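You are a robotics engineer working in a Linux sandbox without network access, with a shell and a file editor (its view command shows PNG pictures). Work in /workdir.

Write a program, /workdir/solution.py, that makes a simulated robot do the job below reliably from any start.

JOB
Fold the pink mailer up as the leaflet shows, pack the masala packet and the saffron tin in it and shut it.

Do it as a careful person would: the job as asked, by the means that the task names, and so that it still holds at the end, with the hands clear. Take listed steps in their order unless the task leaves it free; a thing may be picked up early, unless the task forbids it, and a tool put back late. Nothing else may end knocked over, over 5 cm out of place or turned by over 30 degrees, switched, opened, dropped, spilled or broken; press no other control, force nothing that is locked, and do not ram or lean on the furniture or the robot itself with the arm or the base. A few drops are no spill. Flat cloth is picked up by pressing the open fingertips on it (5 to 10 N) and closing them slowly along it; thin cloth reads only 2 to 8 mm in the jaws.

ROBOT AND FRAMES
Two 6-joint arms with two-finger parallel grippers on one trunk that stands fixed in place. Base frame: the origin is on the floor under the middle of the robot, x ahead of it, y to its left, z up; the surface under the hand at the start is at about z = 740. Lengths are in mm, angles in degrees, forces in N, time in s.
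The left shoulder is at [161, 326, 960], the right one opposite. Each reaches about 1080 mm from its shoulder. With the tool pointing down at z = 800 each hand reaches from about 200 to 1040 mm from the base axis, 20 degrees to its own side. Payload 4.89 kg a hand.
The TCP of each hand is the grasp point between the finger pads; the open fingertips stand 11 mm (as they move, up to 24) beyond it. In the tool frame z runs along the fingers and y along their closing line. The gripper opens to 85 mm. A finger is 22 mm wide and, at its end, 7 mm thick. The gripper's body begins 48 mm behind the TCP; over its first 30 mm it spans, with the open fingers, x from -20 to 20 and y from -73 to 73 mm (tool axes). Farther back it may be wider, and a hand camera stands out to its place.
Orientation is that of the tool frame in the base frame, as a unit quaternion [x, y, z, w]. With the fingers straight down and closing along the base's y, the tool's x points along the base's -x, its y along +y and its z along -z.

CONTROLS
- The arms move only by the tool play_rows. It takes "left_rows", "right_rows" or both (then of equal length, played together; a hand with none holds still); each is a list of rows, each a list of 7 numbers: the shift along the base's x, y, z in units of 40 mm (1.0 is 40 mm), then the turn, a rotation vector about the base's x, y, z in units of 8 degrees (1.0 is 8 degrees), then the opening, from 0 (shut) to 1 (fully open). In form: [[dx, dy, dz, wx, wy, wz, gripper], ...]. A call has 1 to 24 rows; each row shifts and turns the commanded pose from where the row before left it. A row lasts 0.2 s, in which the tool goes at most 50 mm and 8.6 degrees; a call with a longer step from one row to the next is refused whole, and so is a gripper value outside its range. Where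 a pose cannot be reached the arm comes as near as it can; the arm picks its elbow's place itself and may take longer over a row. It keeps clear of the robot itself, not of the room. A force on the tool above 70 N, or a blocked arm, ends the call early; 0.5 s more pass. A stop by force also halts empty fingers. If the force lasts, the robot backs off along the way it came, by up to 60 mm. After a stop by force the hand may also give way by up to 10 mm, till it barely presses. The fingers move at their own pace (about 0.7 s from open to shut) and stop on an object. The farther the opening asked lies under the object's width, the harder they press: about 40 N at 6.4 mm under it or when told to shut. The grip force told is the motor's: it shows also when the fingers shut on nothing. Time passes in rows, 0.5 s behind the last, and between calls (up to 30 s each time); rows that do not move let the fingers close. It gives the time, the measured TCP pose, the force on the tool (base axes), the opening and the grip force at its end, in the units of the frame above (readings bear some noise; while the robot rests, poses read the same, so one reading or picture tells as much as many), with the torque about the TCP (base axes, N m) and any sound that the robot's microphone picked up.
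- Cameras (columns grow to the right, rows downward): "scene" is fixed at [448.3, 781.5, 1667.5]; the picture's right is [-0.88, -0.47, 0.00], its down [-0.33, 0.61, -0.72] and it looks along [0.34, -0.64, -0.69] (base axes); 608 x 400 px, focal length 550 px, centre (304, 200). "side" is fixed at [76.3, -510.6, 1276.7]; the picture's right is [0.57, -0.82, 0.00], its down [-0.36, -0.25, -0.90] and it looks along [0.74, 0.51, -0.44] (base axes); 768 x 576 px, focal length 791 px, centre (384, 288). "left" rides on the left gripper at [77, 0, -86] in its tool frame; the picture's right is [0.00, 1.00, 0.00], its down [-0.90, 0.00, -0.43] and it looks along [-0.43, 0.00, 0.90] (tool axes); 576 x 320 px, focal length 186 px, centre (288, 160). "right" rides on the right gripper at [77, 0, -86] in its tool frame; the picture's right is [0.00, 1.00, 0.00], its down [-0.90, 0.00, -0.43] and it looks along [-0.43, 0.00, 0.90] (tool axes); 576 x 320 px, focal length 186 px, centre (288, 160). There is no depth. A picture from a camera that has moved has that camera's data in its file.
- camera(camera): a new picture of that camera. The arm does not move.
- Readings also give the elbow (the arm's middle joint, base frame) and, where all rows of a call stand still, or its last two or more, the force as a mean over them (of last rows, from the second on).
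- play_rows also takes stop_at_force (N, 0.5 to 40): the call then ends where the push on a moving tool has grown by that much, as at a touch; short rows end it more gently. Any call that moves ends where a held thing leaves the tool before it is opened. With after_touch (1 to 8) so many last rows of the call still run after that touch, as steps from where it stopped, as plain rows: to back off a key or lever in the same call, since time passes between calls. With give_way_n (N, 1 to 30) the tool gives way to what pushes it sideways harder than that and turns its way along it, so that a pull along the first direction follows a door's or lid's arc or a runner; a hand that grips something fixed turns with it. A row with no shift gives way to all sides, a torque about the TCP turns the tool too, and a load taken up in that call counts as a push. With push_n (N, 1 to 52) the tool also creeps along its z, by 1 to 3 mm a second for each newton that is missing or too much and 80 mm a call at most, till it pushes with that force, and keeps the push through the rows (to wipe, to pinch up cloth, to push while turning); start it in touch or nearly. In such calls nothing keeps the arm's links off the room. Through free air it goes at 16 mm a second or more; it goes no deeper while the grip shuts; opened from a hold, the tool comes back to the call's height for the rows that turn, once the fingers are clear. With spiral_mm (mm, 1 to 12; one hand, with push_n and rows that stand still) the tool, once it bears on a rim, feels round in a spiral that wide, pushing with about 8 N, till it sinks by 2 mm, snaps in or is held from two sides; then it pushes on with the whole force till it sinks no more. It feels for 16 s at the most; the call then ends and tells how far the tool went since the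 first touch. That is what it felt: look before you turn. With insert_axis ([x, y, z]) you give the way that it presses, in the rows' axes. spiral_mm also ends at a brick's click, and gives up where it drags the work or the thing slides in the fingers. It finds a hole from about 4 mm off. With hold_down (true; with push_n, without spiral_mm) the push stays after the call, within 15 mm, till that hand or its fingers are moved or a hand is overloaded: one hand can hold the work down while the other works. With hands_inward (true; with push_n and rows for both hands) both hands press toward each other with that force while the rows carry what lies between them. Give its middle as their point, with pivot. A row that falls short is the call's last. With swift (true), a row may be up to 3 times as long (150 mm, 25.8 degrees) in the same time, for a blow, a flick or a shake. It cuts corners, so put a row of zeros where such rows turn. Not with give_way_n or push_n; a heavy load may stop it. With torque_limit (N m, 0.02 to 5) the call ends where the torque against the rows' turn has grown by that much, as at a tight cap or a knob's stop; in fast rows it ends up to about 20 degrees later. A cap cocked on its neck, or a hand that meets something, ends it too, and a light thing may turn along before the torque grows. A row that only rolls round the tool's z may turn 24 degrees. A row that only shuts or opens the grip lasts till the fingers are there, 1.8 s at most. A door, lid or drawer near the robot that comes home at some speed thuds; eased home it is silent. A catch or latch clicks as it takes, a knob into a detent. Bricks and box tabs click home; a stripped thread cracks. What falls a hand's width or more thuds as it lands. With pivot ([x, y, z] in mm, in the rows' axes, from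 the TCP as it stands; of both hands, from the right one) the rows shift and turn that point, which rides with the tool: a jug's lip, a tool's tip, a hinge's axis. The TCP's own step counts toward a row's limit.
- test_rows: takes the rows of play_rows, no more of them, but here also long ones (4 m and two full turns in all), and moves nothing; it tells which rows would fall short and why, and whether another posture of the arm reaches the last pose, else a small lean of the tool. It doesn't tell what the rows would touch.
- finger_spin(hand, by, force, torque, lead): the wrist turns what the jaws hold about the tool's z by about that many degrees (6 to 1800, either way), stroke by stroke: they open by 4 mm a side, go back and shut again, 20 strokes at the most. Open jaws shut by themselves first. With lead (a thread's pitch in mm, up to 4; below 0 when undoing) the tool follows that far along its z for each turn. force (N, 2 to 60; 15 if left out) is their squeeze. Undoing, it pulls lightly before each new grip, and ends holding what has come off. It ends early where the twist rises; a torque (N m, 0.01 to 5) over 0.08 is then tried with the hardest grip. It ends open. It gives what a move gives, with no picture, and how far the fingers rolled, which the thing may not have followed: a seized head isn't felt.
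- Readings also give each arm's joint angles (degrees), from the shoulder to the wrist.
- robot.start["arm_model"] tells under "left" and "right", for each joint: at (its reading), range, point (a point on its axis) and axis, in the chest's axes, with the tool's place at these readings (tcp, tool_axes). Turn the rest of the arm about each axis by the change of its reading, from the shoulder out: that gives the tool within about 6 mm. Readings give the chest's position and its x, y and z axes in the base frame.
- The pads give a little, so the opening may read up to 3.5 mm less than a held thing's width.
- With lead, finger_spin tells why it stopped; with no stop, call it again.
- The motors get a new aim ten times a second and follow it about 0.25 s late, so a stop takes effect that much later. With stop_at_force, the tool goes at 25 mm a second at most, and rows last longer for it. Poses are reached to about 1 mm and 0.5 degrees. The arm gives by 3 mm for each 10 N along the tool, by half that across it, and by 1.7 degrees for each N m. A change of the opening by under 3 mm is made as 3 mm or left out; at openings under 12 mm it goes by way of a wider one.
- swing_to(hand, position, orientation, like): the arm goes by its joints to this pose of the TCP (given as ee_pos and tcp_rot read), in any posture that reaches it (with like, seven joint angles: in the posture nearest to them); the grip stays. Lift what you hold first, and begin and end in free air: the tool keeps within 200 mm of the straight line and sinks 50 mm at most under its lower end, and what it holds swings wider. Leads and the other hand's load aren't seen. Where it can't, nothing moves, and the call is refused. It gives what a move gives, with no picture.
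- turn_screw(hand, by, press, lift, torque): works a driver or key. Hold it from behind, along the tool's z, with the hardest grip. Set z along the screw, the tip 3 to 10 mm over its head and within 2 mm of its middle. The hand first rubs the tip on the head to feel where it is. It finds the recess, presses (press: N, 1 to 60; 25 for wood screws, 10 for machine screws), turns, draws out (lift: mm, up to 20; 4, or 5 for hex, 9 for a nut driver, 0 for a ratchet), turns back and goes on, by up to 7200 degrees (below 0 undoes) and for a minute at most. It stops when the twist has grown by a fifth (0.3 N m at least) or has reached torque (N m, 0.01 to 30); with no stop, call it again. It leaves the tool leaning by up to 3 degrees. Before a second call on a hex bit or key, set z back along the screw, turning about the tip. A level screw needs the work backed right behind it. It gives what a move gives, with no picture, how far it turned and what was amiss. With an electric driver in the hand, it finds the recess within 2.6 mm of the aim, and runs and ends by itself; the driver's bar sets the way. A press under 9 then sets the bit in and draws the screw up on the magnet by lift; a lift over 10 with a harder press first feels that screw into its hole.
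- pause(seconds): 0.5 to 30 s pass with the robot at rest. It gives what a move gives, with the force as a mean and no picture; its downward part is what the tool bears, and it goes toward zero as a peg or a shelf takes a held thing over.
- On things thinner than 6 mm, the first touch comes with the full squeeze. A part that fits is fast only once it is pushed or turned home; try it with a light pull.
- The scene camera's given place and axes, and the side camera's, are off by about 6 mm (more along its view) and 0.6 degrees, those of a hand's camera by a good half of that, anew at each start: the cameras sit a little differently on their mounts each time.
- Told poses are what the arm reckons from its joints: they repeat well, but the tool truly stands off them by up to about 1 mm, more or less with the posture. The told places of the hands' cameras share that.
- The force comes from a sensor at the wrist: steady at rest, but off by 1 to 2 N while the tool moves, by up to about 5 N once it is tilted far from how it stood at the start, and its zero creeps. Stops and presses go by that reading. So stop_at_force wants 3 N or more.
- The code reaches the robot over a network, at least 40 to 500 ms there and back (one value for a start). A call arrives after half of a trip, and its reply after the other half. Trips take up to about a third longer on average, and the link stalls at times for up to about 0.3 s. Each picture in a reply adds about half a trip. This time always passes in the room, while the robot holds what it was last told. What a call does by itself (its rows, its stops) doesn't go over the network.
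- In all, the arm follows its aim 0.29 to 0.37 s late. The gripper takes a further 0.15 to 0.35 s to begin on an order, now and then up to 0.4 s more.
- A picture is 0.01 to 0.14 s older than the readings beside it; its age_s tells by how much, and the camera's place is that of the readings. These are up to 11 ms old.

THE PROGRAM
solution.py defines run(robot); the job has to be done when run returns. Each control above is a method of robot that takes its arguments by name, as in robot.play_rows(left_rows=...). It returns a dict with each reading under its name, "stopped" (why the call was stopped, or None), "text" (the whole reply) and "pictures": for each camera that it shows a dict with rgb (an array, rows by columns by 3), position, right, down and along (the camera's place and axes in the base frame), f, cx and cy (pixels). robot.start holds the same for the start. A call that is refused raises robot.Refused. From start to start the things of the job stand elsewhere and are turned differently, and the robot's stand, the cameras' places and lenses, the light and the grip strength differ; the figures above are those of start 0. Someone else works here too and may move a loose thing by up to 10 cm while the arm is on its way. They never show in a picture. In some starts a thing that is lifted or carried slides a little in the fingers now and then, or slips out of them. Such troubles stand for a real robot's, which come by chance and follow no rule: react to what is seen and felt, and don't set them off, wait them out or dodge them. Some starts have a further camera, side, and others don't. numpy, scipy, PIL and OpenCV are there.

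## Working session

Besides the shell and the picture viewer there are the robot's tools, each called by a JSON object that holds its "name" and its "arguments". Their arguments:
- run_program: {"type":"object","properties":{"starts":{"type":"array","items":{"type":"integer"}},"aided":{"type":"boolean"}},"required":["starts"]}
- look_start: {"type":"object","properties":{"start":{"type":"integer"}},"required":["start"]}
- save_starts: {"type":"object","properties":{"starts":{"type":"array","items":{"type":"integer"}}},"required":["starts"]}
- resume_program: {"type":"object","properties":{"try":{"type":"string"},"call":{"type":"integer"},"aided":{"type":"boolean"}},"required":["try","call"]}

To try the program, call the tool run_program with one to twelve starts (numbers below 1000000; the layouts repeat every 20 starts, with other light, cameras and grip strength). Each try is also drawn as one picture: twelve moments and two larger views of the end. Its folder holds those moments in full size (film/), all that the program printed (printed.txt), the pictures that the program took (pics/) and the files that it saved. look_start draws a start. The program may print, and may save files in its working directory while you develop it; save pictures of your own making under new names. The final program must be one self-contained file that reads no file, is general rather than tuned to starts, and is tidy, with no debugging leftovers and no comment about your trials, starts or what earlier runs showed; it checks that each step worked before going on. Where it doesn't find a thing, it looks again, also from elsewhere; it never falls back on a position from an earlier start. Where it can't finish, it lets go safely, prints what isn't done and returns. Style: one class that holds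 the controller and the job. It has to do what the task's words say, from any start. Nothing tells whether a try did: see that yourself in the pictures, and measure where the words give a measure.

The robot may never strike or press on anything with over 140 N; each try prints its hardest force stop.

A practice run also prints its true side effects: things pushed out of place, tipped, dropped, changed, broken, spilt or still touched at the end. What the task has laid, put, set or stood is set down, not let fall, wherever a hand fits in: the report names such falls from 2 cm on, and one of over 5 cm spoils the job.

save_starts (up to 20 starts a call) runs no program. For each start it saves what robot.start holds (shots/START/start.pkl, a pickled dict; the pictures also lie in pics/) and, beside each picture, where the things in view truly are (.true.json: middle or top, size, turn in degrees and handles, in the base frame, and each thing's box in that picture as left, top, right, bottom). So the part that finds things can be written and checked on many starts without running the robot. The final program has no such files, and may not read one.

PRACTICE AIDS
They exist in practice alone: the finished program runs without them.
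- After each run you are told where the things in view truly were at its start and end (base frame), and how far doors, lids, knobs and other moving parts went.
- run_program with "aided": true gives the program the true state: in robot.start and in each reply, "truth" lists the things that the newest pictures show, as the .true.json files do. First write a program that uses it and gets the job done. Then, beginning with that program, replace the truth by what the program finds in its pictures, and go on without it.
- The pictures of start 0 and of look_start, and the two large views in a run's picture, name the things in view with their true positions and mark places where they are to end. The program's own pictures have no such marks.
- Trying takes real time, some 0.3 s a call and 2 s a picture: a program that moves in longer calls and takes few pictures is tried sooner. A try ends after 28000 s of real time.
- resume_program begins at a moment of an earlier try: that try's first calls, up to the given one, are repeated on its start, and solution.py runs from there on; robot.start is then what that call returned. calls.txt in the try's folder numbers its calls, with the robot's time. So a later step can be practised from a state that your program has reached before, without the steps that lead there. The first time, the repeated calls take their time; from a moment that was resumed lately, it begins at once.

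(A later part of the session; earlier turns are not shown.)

{"name": "resume_program", "arguments": {"try": "013_start4", "call": 51, "aided": true}}

```text
start 4: the program ran to its end; ended at 219 s after 74 calls; force stops 0; side effects: gift mailer right side is still touched; gift mailer right inner is still touched; gift mailer left side is still touched; gift mailer left roll is still touched; gift mailer left inner is still touched; picture: runs/014_start4/film.png
truly, at the start (base frame, mm): pink mailer middle [734.0, -31.0, 741.0], turned -73.0 degrees; masala packet middle [805.0, 284.0, 749.0], turned 86.0 degrees; pink mailer inside top [738.0, -30.0, 743.0], turned -73.0 degrees; saffron tin middle [905.0, -335.0, 749.0], turned -39.0 degrees; pink mailer left inner wall middle [679.0, 153.0, 741.0], turned to 0.0 degrees (shut 90.0, open 0.0); pink mailer left wall top middle [689.0, 119.0, 741.0], turned to 0.0 degrees (shut 90.0, open 0.0); pink mailer left outer wall middle [699.0, 85.0, 741.0], turned to -0.0 degrees (shut 90.0, open 0.0); pink mailer left back ear middle [784.0, 97.0, 741.0], turned to 0.0 degrees (shut 90.0, open 0.0); pink mailer left front ear middle [621.0, 48.0, 741.0], turned to -0.0 degrees (shut 90.0, open 0.0); pink mailer left lid wing middle [869.0, 115.0, 741.0], turned to 0.0 degrees (shut 90.0, open 0.0); pink mailer right inner wall middle [789.0, -215.0, 741.0], turned to 0.0 degrees (shut 90.0, open 0.0); pink mailer right front ear middle [684.0, -160.0, 741.0], turned to -0.0 degrees (shut 90.0, open 0.0); pink mailer right wall top middle [779.0, -181.0, 741.0], turned to 0.0 degrees (shut 90.0, open 0.0); pink mailer back wall middle [817.0, -6.0, 741.0], turned to -0.0 degrees (shut 90.0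, open 0.0); pink mailer right outer wall middle [769.0, -147.0, 741.0], turned to -0.0 degrees (shut 90.0, open 0.0); pink mailer front wall middle [651.0, -56.0, 741.0], turned to 0.0 degrees (shut 90.0, open 0.0)
truly, at the end (base frame, mm): pink mailer middle [704.0, -5.0, 742.0], turned -88.0 degrees; masala packet middle [805.0, 284.0, 749.0], turned 86.0 degrees; pink mailer inside top [708.0, -4.0, 744.0], turned -88.0 degrees; saffron tin middle [905.0, -335.0, 749.0], turned -39.0 degrees; pink mailer left wall top middle [702.0, 86.0, 808.0], turned to 69.3 degrees (shut 90.0, open 0.0); pink mailer right inner wall middle [707.0, -81.0, 781.0], turned to 117.4 degrees (shut 90.0, open 0.0); pink mailer right wall top middle [707.0, -90.0, 810.0], turned to 50.4 degrees (shut 90.0, open 0.0); pink mailer right front ear middle [670.0, -90.0, 778.0], turned to 89.5 degrees (shut 90.0, open 0.0); pink mailer right outer wall middle [707.0, -93.0, 776.0], turned to 89.9 degrees (shut 90.0, open 0.0); pink mailer left outer wall middle [702.0, 86.0, 774.0], turned to 85.9 degrees (shut 90.0, open 0.0); pink mailer left inner wall middle [703.0, 52.0, 799.0], turned to 43.1 degrees (shut 90.0, open 0.0); pink mailer left front ear middle [665.0, 80.0, 777.0], turned to 88.4 degrees (shut 90.0, open 0.0); pink mailer left back ear middle [748.0, 83.0, 780.0], turned to 87.4 degrees (shut 90.0, open 0.0); pink mailer right back ear middle [753.0, -88.0, 781.0], turned to 89.7 degrees (shut 90.0, open 0.0); pink mailer front wall middle [644.0, -6.0, 774.0], turned to 78.6 degrees (shut 90.0, open 0.0); pink mailer back wall middle [773.0, -2.0, 772.0], turned to 64.3 degrees (shut 90.0, open 0.0)
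truly, parts that move: pink mailer left inner wall turns from 90 (shut) to 0 (open) degrees: 0 at the start, 0 to 43.1 on the way, 43.1 at the end; pink mailer left wall top turns from 90 (shut) to 0 (open) degrees: 0 at the start, -0.1 to 75 on the way, 69.3 at the end; pink mailer left outer wall turns from 90 (shut) to 0 (open) degrees: -0 at the start, -0 to 93.5 on the way, 85.9 at the end; pink mailer left back ear turns from 90 (shut) to 0 (open) degrees: 0 at the start, -0.6 to 155.4 on the way, 87.4 at the end; pink mailer left front ear turns from 90 (shut) to 0 (open) degrees: -0 at the start, -1.7 to 153.4 on the way, 88.4 at the end; pink mailer left lid wing turns from 90 (shut) to 0 (open) degrees: 0 at the start, -2.5 to 0.1 on the way, -1.3 at the end; pink mailer right inner wall turns from 90 (shut) to 0 (open) degrees: 0 at the start, 0 to 117.4 on the way, 117.4 at the end; pink mailer right front ear turns from 90 (shut) to 0 (open) degrees: -0 at the start, -1.7 to 163.7 on the way, 89.5 at the end
0,-49,151.0) F(0.2,-0.5,-0.4) w23.9 R(85,10,21.2) F(0.6,-1.7,7.5) w2.9 
KEEP pinch call 97
 #100 [side up] d(-2.0,10.0,2.0) 2.0deg tilt 0 RFE=88 ROW=38 LIW=3 RBE=79 LWT=4 LOW=86 LFE=89 FW=92 LBE=88 BW=64  L(-119,-0,101.7) F(-1.4,-2.0,1.4) w49.9 R(85,10,21.1) F(0.1,-2.0,7.0) w2.9 
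 #102 [inner 90] d(-2.0,11.0,1.0) 2.0deg tilt 0 RFE=88 LWT=66 LIW=23 ROW=38 LOW=90 RBE=79 LFE=90 LBE=96 FW=92 BW=64  L(-70,2,70.1) F(-1.1,-2.9,2.6) w50.4 R(85,10,21.3) F(-0.4,-1.3,6.9) w2.9 
 #104 [inner 130] d(-2.0,11.0,1.0) 2.0deg tilt 0 RFE=88 LWT=75 LIW=21 LOW=86 ROW=38 LFE=90 RBE=79 LBE=89 FW=93 BW=64  L(-72,5,55.4) F(3.3,4.6,12.2) w55.9 R(84,10,21.1) F(0.3,-3.4,7.8) w2.9 
 #106 [inner 150] d(-2.0,11.0,1.0) 2.0deg tilt 0 LWT=70 RFE=89 LIW=34 LOW=88 LFE=89 ROW=38 LBE=92 RBE=79 FW=92 BW=64  L(-80,5,37.2) F(-7.5,-1.3,12.0) w42.9 R(84,10,22.1) F(1.3,-4.3,8.7) w2.9 
 #108 [inner 170] d(-2.0,11.0,1.0) 2.0deg tilt 0 LWT=69 RFE=88 LOW=89 LIW=39 LFE=89 ROW=38 LBE=94 RBE=79 FW=91 BW=64  L(-84,5,36.5) F(1.7,1.2,9.5) w35.1 R(84,10,22.1) F(1.4,-4.0,8.9) w2.9 
 #110 [pinched] d(-2.0,11.0,1.0) 2.0deg tilt 0 LWT=69 RFE=88 LOW=89 LIW=39 LFE=89 ROW=38 LBE=93 RBE=79 FW=91 BW=64  L(-84,5,36.5) F(0.8,0.7,9.7) w35.1 R(84,10,22.1) F(1.0,-4.0,8.9) w2.9 
KEEP roll1 call 110
 #115 [side up] d(-2.0,11.0,1.0) 2.0deg tilt 0 LWT=69 LOW=88 LIW=39 LFE=90 RIW=3 LBE=92 RWT=3 RFE=88 ROW=86 FW=79 RBE=88 BW=64  L(-85,5,36.5) F(0.9,-3.0,10.6) w35.1 R(119,-1,102.1) F(0.5,-0.4,0.1) w49.9 
 #117 [inner 90] d(-2.0,11.0,1.0) 2.0deg tilt 0 LWT=69 LOW=88 RWT=65 LIW=40 LFE=90 RIW=22 RFE=114 ROW=94 LBE=92 RBE=104 FW=79 BW=64  L(-85,5,36.6) F(0.9,-2.7,10.5) w35.1 R(70,2,69.7) F(1.6,-1.1,2.5) w49.9 
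 #119 [inner 130] d(-2.0,11.0,1.0) 2.0deg tilt 0 LWT=69 RWT=58 RIW=81 LOW=88 RFE=89 LIW=40 ROW=88 LFE=90 LBE=92 RBE=88 FW=78 BW=64  L(-85,5,36.7) F(0.7,-2.1,10.0) w35.1 R(75,3,37.8) F(-1.0,-1.0,1.4) w50.4 
 #121 [inner 150] d(0.0,11.0,1.0) 2.0deg tilt 0 LWT=70 RIW=96 RWT=55 RFE=89 LOW=87 ROW=88 LIW=41 LFE=89 LBE=89 RBE=89 FW=78 BW=64  L(-85,5,36.6) F(0.7,-1.6,10.1) w35.1 R(76,4,30.8) F(-3.4,-1.0,1.0) w34.3 
 #123 [inner 170] d(4.0,11.0,2.0) 2.0deg tilt 1 LWT=70 RIW=111 RWT=49 RFE=89 ROW=89 LOW=86 LIW=43 LFE=88 LBE=87 RBE=89 FW=78 BW=64  L(-83,5,36.6) F(4.5,-1.0,9.9) w35.1 R(82,4,30.8) F(-4.5,-1.8,0.9) w23.1 
 #125 [pinched] d(4.0,11.0,2.0) 2.0deg tilt 1 LWT=69 RIW=117 RWT=50 RFE=90 ROW=90 LOW=86 LIW=43 LFE=88 LBE=87 RBE=90 FW=79 BW=64  L(-83,5,36.7) F(3.4,-1.2,10.1) w35.1 R(85,4,30.7) F(-0.1,-0.6,0.2) w17.7 
KEEP roll2 call 125
```

```bash
cd /workdir && cat job.py && cat dbg.py && cat solution.py
```

```text
import numpy as np
from scipy.spatial.transform import Rotation as Rot

HANDS = ("left", "right")
HAND = {-1: "left", 1: "right"}
TABLE = 740.0
CARD = 3.0
FRONT = (0, -1, 0)
MIDDLE = np.array([0.0, 70.0, 0.0])
DRAG_SPOTS = np.array([(s * u, v, 0.0) for s in (-1, 1) for u, v in (
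    (55, -25), (55, 25), (50, -86), (50, 86), (120, -25), (120, 25), (191, -22), (191, 22),
    (45, 145), (45, 195), (40, 252), (102, 178), (108, 84), (108, -84))])


def sin(a): return np.sin(np.radians(a))
def cos(a): return np.cos(np.radians(a))
def unit(v): return np.asarray(v, float) / np.linalg.norm(v)
def about_z(a): return Rot.from_euler("z", a, degrees=True)
def wrap(a): return (a + 180) % 360 - 180
def reach(opening):
    return np.sqrt(57.5 ** 2 - (opening / 2 - 5.7) ** 2) - 33.0


class Job:
    def __init__(self, robot):
        self.robot = robot
        self.reply = robot.start
        self.aim = {}
        for hand in HANDS:
            self.sync(hand, min(85.0, self.reply[hand + "_gripper_width"]))
        self.origin, self.yaw = np.array([0.0, 0.0, TABLE]), -90.0

    def note(self, *a): pass

    # ---- motion
    def sync(self, hand, opening=None):
        self.aim[hand] = (np.array(self.reply[hand + "_ee_pos"], float), Rot.from_quat(self.reply[hand + "_tcp_rot"]),
                          self.aim[hand][2] if opening is None else opening)

    def move(self, ways, step=45.0, turn=8.0, rest=0, **options):
        ways = {h: w if isinstance(w, list) else [w] for h, w in ways.items()}
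        rows = {h: [] for h in ways}
        for i in range(max(map(len, ways.values()))):
            legs = {}
            for hand, way in ways.items():
                goal, last = way[min(i, len(way) - 1)], self.aim[hand]
                legs[hand] = (goal[0] - last[0], np.degrees((goal[1] * last[1].inv()).as_rotvec()), goal[2])
                self.aim[hand] = goal
            n = max(int(np.ceil(max(np.linalg.norm(d) / step, np.linalg.norm(w) / turn, 0.01))) for d, w, _ in legs.values())
            for hand, (d, w, opening) in legs.items():
                rows[hand] += [[*map(float, d / 40 / n), *map(float, w / 8 / n), float(opening / 85)]] * n
        for r in rows.values():
            r += [[0.0] * 6 + r[-1][6:]] * rest
        count = len(next(iter(rows.values())))
        for i in range(0, count, 24):
            self.reply = self.robot.play_rows(**{h + "_rows": r[i:i + 24] for h, r in rows.items()}, **options)
            self.note("move")
            if self.reply["stopped"]:
                for hand in ways:
                    self.sync(hand)
                return False
        return True

    def grip(self, hand, opening, rest=1):
        self.move({hand: (*self.aim[hand][:2], opening)}, rest=rest)

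    def shifted(self, hand, by, opening=None):
        p, R, w = self.aim[hand]
        return p + about_z(self.yaw).apply(by), R, w if opening is None else opening

    def world(self, p):
        return self.origin + about_z(self.yaw).apply(p)

    def pose(self, p, along=(0, 0, -1), camera=FRONT, opening=0.0, toward=None, finger=None):
        """Tool pose with the fingertips at the mailer point p."""
        z = unit(along)
        x = unit(camera - z * np.dot(camera, z))
        axes = np.column_stack([x, np.cross(z, x), z])
        tip = np.array([0.0, 0.0, reach(opening)])
        half = 7.5
        if finger is not None:
            tip[1], half = np.sign(axes[:, 1] @ finger) * (opening / 2 + 3.75), 3.75
        if toward is not None:
            d = axes.T @ unit(toward)
            tip[:2] += np.clip(d[:2] * 8, -1, 1) * (11, half)
        R = about_z(self.yaw) * Rot.from_matrix(axes)
        return self.world(p) - R.apply(tip), R, opening

    def over(self, pose, height):
        return pose[0] + (0, 0, height), pose[1], pose[2]

    def pressing(self, pose, force):
        z = pose[1].apply((0, 0, 1))
        return pose[0] + force * (np.array([0, 0, -0.42]) - 0.15 * z * z[2]), pose[1], pose[2]

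    def pin(self, u, v, lean=0.0, pitch=0.0):
        along = (-np.sign(u) * sin(lean), cos(lean) * sin(pitch), -cos(lean) * cos(pitch))
        return self.pose((u, v, CARD), along, toward=(0, 0, -1))

    def hold(self, hand, spot, force=20.0, height=25):
        self.move({hand: self.over(spot, height)})
        self.move({hand: [self.over(spot, 3), self.pressing(spot, force)]}, step=10, rest=1)

    def release(self, hand, height):
        self.move({hand: [self.shifted(hand, (0, 0, 14)), self.shifted(hand, (0, 0, height))]})

    # ---- placing the blank
    def feel_edge(self, hand, y, guess):
        R = Rot.from_euler("y", 180 - 25, degrees=True)
        corner = R.apply((-11, 0, reach(0)))
        at = lambda x, z: (np.array([x, y, z]) - corner, R, 0.0)
        self.move({hand: [at(guess - 30, TABLE + 90), at(guess - 30, TABLE - 12)]}, rest=1)
        touched = not self.move({hand: at(guess + 170, TABLE - 12)}, step=10, stop_at_force=4)
        x = self.aim[hand][0][0] + corner[0]
        self.move({hand: [at(x - 25, TABLE - 12), at(x - 25, TABLE + 120)]})
        return x if touched else None

    def stroke(self, middle, yaw):
        """Plan a two-handed slide of the flat blank that brings its middle and its yaw to these values."""
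        start = self.world(MIDDLE)
        turn = wrap(yaw - self.yaw)
        share = np.linspace(0, 1, max(2, int(abs(turn) / 5) + 2))
        tracks = np.array([start + k * (middle - start) + about_z(self.yaw + k * turn).apply(DRAG_SPOTS - MIDDLE) for k in share])
        usable = (tracks[..., 0].min(0) > self.edge + 28) & (tracks[..., 0].max(0) < self.edge + 330)
        gap = (tracks[:, :, None, 1] - tracks[:, None, :, 1]).min(0)
        score = np.where(usable[:, None] & usable[None], gap, 0)
        a, b = np.unravel_index(score.argmax(), score.shape)
        if score[a, b] < 170:
            return None
        return {hand: [(tracks[i, j] + (0, 0, CARD + reach(0)), about_z((k - 0.5) * turn) * Rot.from_quat((0, 1, 0, 0)), 0.0)
                       for i, k in enumerate(share)] for hand, j in (("left", a), ("right", b))}

    def slide(self, ways, force=12.0, step=20):
        self.move({h: self.over(w[0], 40) for h, w in ways.items()})
        self.move({h: [self.over(w[0], 3), self.pressing(w[0], force)] for h, w in ways.items()}, step=20, rest=1)
        self.move({h: [self.pressing(p, force) for p in w[1:]] for h, w in ways.items()}, step=step, rest=1)
        self.move({h: [self.over(w[-1], 8), self.over(w[-1], 60)] for h, w in ways.items()})

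    def place_blank(self):
        for _ in range(8):
            self.find_blank()
            goal = np.array([self.edge + 20, 0, TABLE])
            turn = wrap(-90 - self.yaw)
            if abs(turn) < 2 and abs(self.origin[0] - goal[0]) < 4 and abs(self.origin[1]) < 25:
                return
            ways = self.stroke(goal + about_z(-90).apply(MIDDLE), -90) if abs(turn) < 50 else None
            for most in (90, 70, 50, 30, 0):
                ways = ways or self.stroke(np.array([self.edge + 140, 0, TABLE]), self.yaw + np.clip(turn, -most, most))
            self.slide(ways)

    # ---- folding
    def front_push(self, hinge_v, radius, angle, pitch):
        out, normal = np.array([0, -cos(angle), sin(angle)]), np.array([0, sin(angle), cos(angle)])
        p = np.array([32, hinge_v, CARD / 2]) + radius * out - CARD / 2 * normal
        return self.pose(p, (0, sin(pitch), -cos(pitch)), toward=normal)

    def raise_back(self):
        under = self.front_push(54, 158, -10, 55)
        wait = (under[0] + about_z(self.yaw).apply((0, -35, 0)), *under[1:])
        spot = self.pin(-30, 84, 10)
        self.move({"left": self.over(spot, 60), "right": self.over(wait, 90)})
        self.hold("left", spot)
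        self.move({"right": [wait, under]})
        self.move({"right": [self.front_push(54, 158, a, 55) for a in range(0, 51, 5)]}, step=15)
        self.move({"right": [self.front_push(54, 158, a, 55) for a in (40, 30, 20, 10, 0)] + [wait, self.over(wait, 140)]})
        self.note("look", "back pre-lifted")

    def rod(self, angle, radius=202, u=48):
        out, normal = np.array([0, cos(angle), sin(angle)]), np.array([0, -sin(angle), cos(angle)])
        p = np.array([u, 54, CARD / 2]) + radius * out - 10 * normal
        return self.pose(p, (-cos(30), 0, -sin(30)), camera=(0, 0, 1))

    def fold_back(self):
        ready = self.rod(8, u=150)
        spot = self.pin(-25, -1, 0, 66)
        self.release("left", 100)
        self.move({"left": self.over(self.pin(-25, 0, 0, 30), 100), "right": self.over(ready, 130)})
        self.hold("left", spot, height=45)
        self.move({"right": [ready, self.rod(8)]})
        self.note("look", "rod under")
        self.move({"right": [self.rod(a) for a in range(15, 141, 5)]}, step=30)
        self.note("look", "back over")
        self.move({"right": [self.rod(a) for a in range(130, 59, -10)] + [self.rod(60, u=190)]})
        self.note("look", "back rest")

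    def fold_front(self):
        under = self.front_push(-54, 50, -30, 55)
        wait = (under[0] + about_z(self.yaw).apply((0, -35, 0)), *under[1:])
        spot = self.pin(-42, 12, 22, 10)
        self.release("left", 40)
        self.hold("left", spot, 24)
        self.move({"right": [self.pose((200, -120, 180)), self.over(wait, 110), wait, under]})
        way = [self.front_push(-54, 48, a, np.interp(a, (60, 130), (55, 35))) for a in range(-20, 141, 10)]
        self.move({"right": way}, step=12)
        self.note("look", "front over")
        self.move({"right": way[-2:7:-2] + [self.over(wait, 60), self.over(wait, 140)]})
        self.note("look", "front rest")

    def ear_push(self, side, end, angle, wall=68, radius=39):
        up, inward = np.array([0, end * cos(wall), sin(wall)]), np.array([0, -end * sin(wall), cos(wall)])
        across = np.array([side, 0, 0])
        out, normal = across * cos(angle) + inward * sin(angle), inward * cos(angle) - across * sin(angle)
        p = np.array([side * 85, end * 54, CARD / 2]) + np.interp(angle, (0, 90), (26, 14)) * up + radius * out - CARD / 2 * normal
        return self.pose(p, (-side * cos(35), 0, -sin(35)), toward=normal)

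    def ear_ready(self, side, v, z):
        return self.pose((side * 165, v, z), (-side * cos(35), 0, -sin(35)))

    def fold_ears(self, side):
        hand = HAND[side]
        far = lambda v, z: self.ear_ready(side, v, z)
        self.move({hand: [far(-95, 140), far(-95, 22)]})
        for end in (-1, 1):
            self.move({hand: [self.ear_push(side, end, a) for a in (-25, *range(0, 161, 10))]}, step=12)
            self.note("look", "ear over")
            self.move({hand: [self.ear_push(side, end, a) for a in range(140, 39, -20)] + [far(0, 30), far(95, 22) if end < 0 else far(0, 110)]})
        self.note("look", "ears rest")

    def swap_holder(self, side):
        """The hand of this side takes over holding the base down."""
        spot = self.pin(side * 28, 4, 8, 8)
        self.release(HAND[-side], 110)
        self.move({HAND[-side]: self.ear_ready(-side, -95, 140), HAND[side]: self.over(spot, 110)})
        self.hold(HAND[side], spot, 22)

    def ear_jaws(self, side, z, opening):
        return self.pose((side * 85, 9, z), (0, sin(25), -cos(25)), opening=opening)

    def gather_ears(self, side):
        hand = HAND[side]
        tips = lambda z, opening: self.pose((side * 90, 0, z), camera=(side, 0, 0), opening=opening)
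        self.move({hand: [tips(150, 85), tips(75, 85)]})
        self.move({hand: tips(56, 85)}, step=10, rest=1)
        self.note("look", "on ears")
        other = HAND[-side]
        self.move({other: [self.shifted(other, (0, 0, 14)), self.shifted(other, (0, -15, 85)), self.ear_jaws(-side, 105, 32)]})
        for opening, z in ((65, 52), (45, 46), (24, 41)):
            self.move({hand: tips(z, opening)}, rest=2)
            self.note("look", "gather")

    def pinch_ears(self, side):
        hand = HAND[side]
        self.move({hand: self.ear_jaws(side, 22, 32)}, step=25)
        self.move({hand: self.ear_jaws(side, 22, 0)}, rest=3)
        self.note("look", "ears pinched")
        self.release(HAND[-side], 110)
        self.move({hand: [self.shifted(hand, (0, 50, 0)), self.shifted(hand, (0, 50, -5))]}, step=15)
        self.origin = self.world((0, 50, 0))
        self.note("look", "let go")

    def wall_push(self, side, u, v, z, inward, pitch, opening=50.0):
        along = np.array([-side * sin(inward), cos(inward) * sin(pitch), -cos(inward) * cos(pitch)])
        return self.pose((side * u, v, z), along, camera=(0, -cos(pitch), -sin(pitch)), opening=opening, finger=(-side, 0, 0))

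    def raise_flap(self, side):
        hand = HAND[side]
        at = lambda a, v=-37: self.wall_push(side, 88 + 112 * cos(a) + 7 * sin(a), v, 112 * sin(a) - 12 * cos(a), 0, 56, 0.0)
        self.move({hand: [self.wall_push(side, 200, -75, 100, 0, 56, 0.0), at(-8, -75), at(-8)]})
        self.move({hand: [at(a) for a in range(0, 101, 10)]}, step=20)
        self.note("look", "flap up")
        self.move({hand: [at(80), at(60), at(40), at(40, -80), self.over(at(40, -80), 110)]})
        self.note("look", "flap rest")

    def roll_wall(self, side):
        hand = HAND[side]
        way = [self.wall_push(side, 88 + 112 * cos(a) + 7 * sin(a), -12, 112 * sin(a) - 6 * cos(a), 32, 45) for a in range(30, 91, 10)]
        self.move({hand: [self.wall_push(side, 225, -25, z, 32, 45) for z in (150, 52)] + way[:1]})
        self.move({hand: way}, step=20)
        self.note("look", "side up")
        way = [self.wall_push(side, 88 - 46 * sin(b) + 6 * cos(b), np.interp(b, (0, 90), (-12, 0)), 72 + 40 * cos(b),
                              np.interp(b, (20, 90), (32, 8)), np.interp(b, (0, 90), (45, 20))) for b in range(15, 91, 15)]
        self.move({hand: way}, step=10)
        self.note("look", "inner 90")
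        self.move({hand: [self.wall_push(side, u, 2, z, lean, 18) for u, z, lean in ((41, 59, 5), (43, 47, 2), (47, 37, 0))]}, step=10)
        self.note("look", "inner 130")
        pinch = lambda u, opening: self.pose((side * u, 4, 30), (0, sin(18), -cos(18)), opening=opening)
        self.move({hand: pinch(78, 34)}, rest=3)
        self.note("look", "inner 150")
        self.move({hand: pinch(84.8, 16)}, rest=3)
        self.note("look", "inner 170")
        self.move({hand: pinch(84.8, 0)}, rest=3)
        self.note("look", "pinched")
import numpy as np, job
from job import *
np.set_printoptions(precision=1,suppress=True,linewidth=220)
class Dbg(job.Job):
    cams=('side',); quiet=False; pads=False
    def __init__(s,robot):
        super().__init__(robot); s.th={}; s.eat(robot.start); s.n=0; s.extra=[]
    def eat(s,r):
        for t in r.get('truth') or []: s.th[t['name']]=t
    def truthframe(s):
        m=s.th['pink mailer']; s.origin=np.array([*m['centre'][:2],TABLE]); s.yaw=m['yaw']
    def find_blank(s):
        s.note('look','blank'); s.truthframe(); print('   blank',s.origin,s.yaw)
    def keep(s,name):
        import pickle; pickle.dump((s.aim,s.origin,s.yaw),open(f'/workdir/ck/{name}.aim','wb')); print('KEEP',name,'call',s.n)
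        if type(s.robot).__name__=='Sim': s.robot.save(f'/workdir/ck/{name}.sim')
    def back(s,name):
        import pickle; s.aim,s.origin,s.yaw=pickle.load(open(f'/workdir/ck/{name}.aim','rb'))
        if type(s.robot).__name__=='Sim': s.robot.load(f'/workdir/ck/{name}.sim'); s.reply=s.robot.start
    def state(s):
        r=s.reply; o=''; M=about_z(s.yaw).inv()
        for h in HANDS:
            R=Rot.from_quat(r[h+'_tcp_rot']); tp=M.apply(np.array(r[h+'_ee_pos'])+R.apply([0,0,reach(r[h+'_gripper_width'])])-s.origin); f=M.apply(r[h+'_force'])
            o+=f" {h[0].upper()}({tp[0]:.0f},{tp[1]:.0f},{tp[2]:.1f}) F({f[0]:.1f},{f[1]:.1f},{f[2]:.1f}) w{r[h+'_gripper_width']:.1f}"
        return o
    def note(s,kind,tag='',cams=None):
        r=s.reply
        if kind=='move':
            s.n+=1; o=''
            if r['stopped']: o+=' STOP '+str(r['stopped'])[:90]
            for l in r['text'].split('\n'):
                if l and not l.startswith(('t:','left_','right_','chest','left joints allow','right joints allow')) and l!=r['stopped']:
                    if l.startswith('touch: '): s.extra+=[x for x in l[7:].split() if x not in s.extra]
                    else: o+=' | '+l[:150]
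            if o or not s.quiet: print(f"{s.n} t={r['t']}"+s.state()+o)
        if kind=='look':
            seen={}
            for cam in cams or s.cams:
                r=s.robot.camera(camera=cam); s.n+=1; s.eat(r)
                for t in r.get('truth') or []: seen[t['name']]=t
            if type(s.robot).__name__=='Sim': s.robot.film[-1]=(tag,)+s.robot.film[-1][1:]
            o=[]
            for t in seen.values():
                if 'now' in t:
                    if abs(t['now'])>1.5: o.append(''.join(w[0] for w in t['name'].split()[2:]).upper()+f"={t['now']:.0f}")
                elif t['name']=='pink mailer':
                    d=about_z(-s.yaw).apply(np.array(t['centre'])-s.origin); o.insert(0,f"d({d[0]:.1f},{d[1]:.1f},{d[2]:.1f}) {wrap(t['yaw']-s.yaw):.1f}deg tilt {t['tilt']}")
            print(f' #{s.n} [{tag}]',' '.join(o),s.state() if s.quiet else '',' '.join(x.replace('pad','') for x in s.extra if 'pad' not in x or s.pads)); s.extra=[]
import sys; sys.path.insert(0,'/workdir')
from dbg import *
def run(robot):
    d=Dbg(robot); d.back('walls'); d.edge=620; d.cams=('scene',); d.n=51
    d.quiet=True
    d.fold_ears(1); d.raise_flap(1); d.swap_holder(1); d.fold_ears(-1); d.raise_flap(-1); d.keep('ears')
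    d.gather_ears(-1); d.pinch_ears(1); d.keep('pinch'); d.roll_wall(-1); d.keep('roll1')
    d.move({'right':d.ear_jaws(1,26,24)},rest=2); d.release('right',130); d.roll_wall(1); d.keep('roll2')
```

```bash
cd /workdir && cat runs/014_start4/printed.txt | cut -c1-260
```

```text
 #54 [ear over] d(2.0,3.0,1.0) 2.0deg tilt 0 RFE=163 BW=64 FW=62  L(-34,26,3.9) F(-1.8,-0.5,20.0) w0.0 R(46,-34,24.2) F(0.9,0.4,0.8) w0.0 
 #57 [ear over] d(2.0,3.0,1.0) 2.0deg tilt 0 RBE=153 BW=58 RFE=85 FW=62  L(-34,26,3.9) F(-1.5,-0.9,20.2) w0.0 R(46,35,24.2) F(1.2,-1.5,1.2) w0.0 
 #59 [ears rest] d(2.0,3.0,1.0) 2.0deg tilt 0 BW=53 FW=62 RFE=85  L(-34,26,3.9) F(-1.7,-0.4,19.8) w0.0 R(165,0,108.9) F(0.5,-0.7,0.4) w0.0 
 #62 [flap up] d(3.0,6.0,1.0) 4.0deg tilt 0 BW=53 RIW=6 RFE=103 RWT=7 FW=62 ROW=96 RBE=100  L(-34,26,4.0) F(0.6,2.7,19.3) w0.0 R(79,-37,112.8) F(1.7,-3.1,-1.3) w0.0 
 #64 [flap rest] d(3.0,6.0,1.0) 4.0deg tilt 0 BW=53 FW=62 RBE=79 RFE=85 ROW=45  L(-34,26,4.0) F(-0.8,3.4,18.8) w0.0 R(182,-80,173.0) F(-0.3,-0.5,-0.2) w0.0 
 #71 [ear over] d(2.0,5.0,1.0) 4.0deg tilt 0 LFE=153 BW=53 FW=59 RBE=79 RFE=85 ROW=45  L(-46,-34,24.3) F(-3.6,-0.7,3.0) w0.0 R(21,16,4.1) F(4.5,-5.8,23.4) w0.0 
 #74 [ear over] d(2.0,5.0,1.0) 4.0deg tilt 0 LBE=155 BW=58 FW=59 RBE=79 RFE=85 LFE=83 ROW=45  L(-46,35,23.9) F(-3.3,-2.0,2.7) w0.0 R(21,16,4.0) F(3.1,-4.2,23.0) w0.0 
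 #76 [ears rest] d(2.0,6.0,1.0) 4.0deg tilt 0 BW=58 FW=59 RBE=79 RFE=85 ROW=45 LBE=80 LFE=83  L(-165,1,109.5) F(-2.4,-0.9,2.3) w0.0 R(21,16,4.0) F(3.7,-4.5,23.3) w0.0 
 #79 [flap up] d(1.0,6.0,1.0) 4.0deg tilt 0 LIW=6 BW=58 FW=59 LWT=7 RBE=79 RFE=85 LFE=96 ROW=45 LOW=94 LBE=96  L(-80,-36,112.5) F(0.3,-3.7,-0.3) w0.0 R(20,16,4.0) F(2.2,-3.2,22.8) w0.0 
 #81 [flap rest] d(1.0,6.0,1.0) 4.0deg tilt 0 BW=58 FW=59 RBE=79 RFE=85 ROW=45 LBE=80 LFE=83 LOW=44  L(-182,-80,172.4) F(1.4,-3.3,0.5) w0.0 R(20,16,4.0) F(3.3,-3.1,22.7) w0.0 
KEEP ears call 81
 #84 [on ears] d(1.0,6.0,1.0) 4.0deg tilt 0 LOW=44 LBE=80 LFE=85 BW=68 FW=71 RBE=79 RFE=85 ROW=45  L(-89,2,61.0) F(0.8,0.1,6.9) w87.6 R(20,16,4.0) F(2.3,-2.7,23.0) w0.0 
 #87 [gather] d(1.0,6.0,2.0) 4.0deg tilt 0 LBE=78 LFE=86 LOW=44 RFE=85 RBE=79 ROW=45  L(-90,2,55.6) F(-0.4,0.1,5.4) w68.1 R(85,9,105.5) F(-0.0,-0.9,-0.6) w32.0 
 #89 [gather] d(1.0,6.0,1.0) 4.0deg tilt 0 LBE=78 LFE=87 LOW=34 LLW=-2 RFE=87 RBE=81 ROW=42  L(-90,2,50.0) F(-0.0,-0.3,8.8) w46.8 R(85,9,105.5) F(0.6,-0.8,-0.7) w32.0 
 #91 [gather] d(1.0,6.0,2.0) 4.0deg tilt 0 LBE=78 LFE=88 LOW=31 LLW=-2 RFE=88 RBE=81 ROW=41  L(-90,2,45.2) F(0.1,-0.0,9.7) w26.8 R(85,9,105.5) F(0.1,-0.8,-0.5) w32.0 
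 #94 [ears pinched] d(-2.0,6.0,2.0) 4.0deg tilt 0 RFE=88 ROW=39 RBE=86 LBE=81 LFE=91 LOW=32 LLW=-2 FW=92  L(-91,2,45.4) F(-0.7,-0.2,9.0) w26.5 R(85,9,21.3) F(2.4,-2.2,0.3) w3.1 
 #97 [let go] d(-2.0,9.0,1.0) 2.0deg tilt 0 RFE=88 ROW=38 RBE=79 FW=92 BW=65 LFE=88  L(-90,-49,151.0) F(0.2,-0.5,-0.4) w23.9 R(85,10,21.2) F(0.6,-1.7,7.5) w2.9 
KEEP pinch call 97
 #100 [side up] d(-2.0,10.0,2.0) 2.0deg tilt 0 RFE=88 ROW=38 LIW=3 RBE=79 LWT=4 LOW=86 LFE=89 FW=92 LBE=88 BW=64  L(-119,-0,101.7) F(-1.4,-2.0,1.4) w49.9 R(85,10,21.1) F(0.1,-2.0,7.0) w2.9 
 #102 [inner 90] d(-2.0,11.0,1.0) 2.0deg tilt 0 RFE=88 LWT=66 LIW=23 ROW=38 LOW=90 RBE=79 LFE=90 LBE=96 FW=92 BW=64  L(-70,2,70.1) F(-1.1,-2.9,2.6) w50.4 R(85,10,21.3) F(-0.4,-1.3,6.9) w2.9 
 #104 [inner 130] d(-2.0,11.0,1.0) 2.0deg tilt 0 RFE=88 LWT=75 LIW=21 LOW=86 ROW=38 LFE=90 RBE=79 LBE=89 FW=93 BW=64  L(-72,5,55.4) F(3.3,4.6,12.2) w55.9 R(84,10,21.1) F(0.3,-3.4,7.8) w2.9 
 #106 [inner 150] d(-2.0,11.0,1.0) 2.0deg tilt 0 LWT=70 RFE=89 LIW=34 LOW=88 LFE=89 ROW=38 LBE=92 RBE=79 FW=92 BW=64  L(-80,5,37.2) F(-7.5,-1.3,12.0) w42.9 R(84,10,22.1) F(1.3,-4.3,8.7) w2.9 
 #108 [inner 170] d(-2.0,11.0,1.0) 2.0deg tilt 0 LWT=69 RFE=88 LOW=89 LIW=39 LFE=89 ROW=38 LBE=94 RBE=79 FW=91 BW=64  L(-84,5,36.5) F(1.7,1.2,9.5) w35.1 R(84,10,22.1) F(1.4,-4.0,8.9) w2.9 
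 #110 [pinched] d(-2.0,11.0,1.0) 2.0deg tilt 0 LWT=69 RFE=88 LOW=89 LIW=39 LFE=89 ROW=38 LBE=93 RBE=79 FW=91 BW=64  L(-84,5,36.5) F(0.8,0.7,9.7) w35.1 R(84,10,22.1) F(1.0,-4.0,8.9) w2.9 
KEEP roll1 call 110
 #115 [side up] d(-2.0,11.0,1.0) 2.0deg tilt 0 LWT=69 LOW=88 LIW=39 LFE=90 RIW=3 LBE=92 RWT=3 RFE=88 ROW=86 FW=79 RBE=88 BW=64  L(-85,5,36.5) F(0.9,-3.0,10.6) w35.1 R(119,-1,102.1) F(0.5,-0.4,0.1) w49.9 
 #117 [inner 90] d(-2.0,11.0,1.0) 2.0deg tilt 0 LWT=69 LOW=88 RWT=65 LIW=40 LFE=90 RIW=22 RFE=114 ROW=94 LBE=92 RBE=104 FW=79 BW=64  L(-85,5,36.6) F(0.9,-2.7,10.5) w35.1 R(70,2,69.7) F(1.6,-1.1,2.5) w49.9 
 #119 [inner 130] d(-2.0,11.0,1.0) 2.0deg tilt 0 LWT=69 RWT=58 RIW=81 LOW=88 RFE=89 LIW=40 ROW=88 LFE=90 LBE=92 RBE=88 FW=78 BW=64  L(-85,5,36.7) F(0.7,-2.1,10.0) w35.1 R(75,3,37.8) F(-1.0,-1.0,1.4) w50.4 
 #121 [inner 150] d(0.0,11.0,1.0) 2.0deg tilt 0 LWT=70 RIW=96 RWT=55 RFE=89 LOW=87 ROW=88 LIW=41 LFE=89 LBE=89 RBE=89 FW=78 BW=64  L(-85,5,36.6) F(0.7,-1.6,10.1) w35.1 R(76,4,30.8) F(-3.4,-1.0,1.0) w34.3 
 #123 [inner 170] d(4.0,11.0,2.0) 2.0deg tilt 1 LWT=70 RIW=111 RWT=49 RFE=89 ROW=89 LOW=86 LIW=43 LFE=88 LBE=87 RBE=89 FW=78 BW=64  L(-83,5,36.6) F(4.5,-1.0,9.9) w35.1 R(82,4,30.8) F(-4.5,-1.8,0.9) w23.1 
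 #125 [pinched] d(4.0,11.0,2.0) 2.0deg tilt 1 LWT=69 RIW=117 RWT=50 RFE=90 ROW=90 LOW=86 LIW=43 LFE=88 LBE=87 RBE=90 FW=79 BW=64  L(-83,5,36.7) F(3.4,-1.2,10.1) w35.1 R(85,4,30.7) F(-0.1,-0.6,0.2) w17.7 
KEEP roll2 call 125
```

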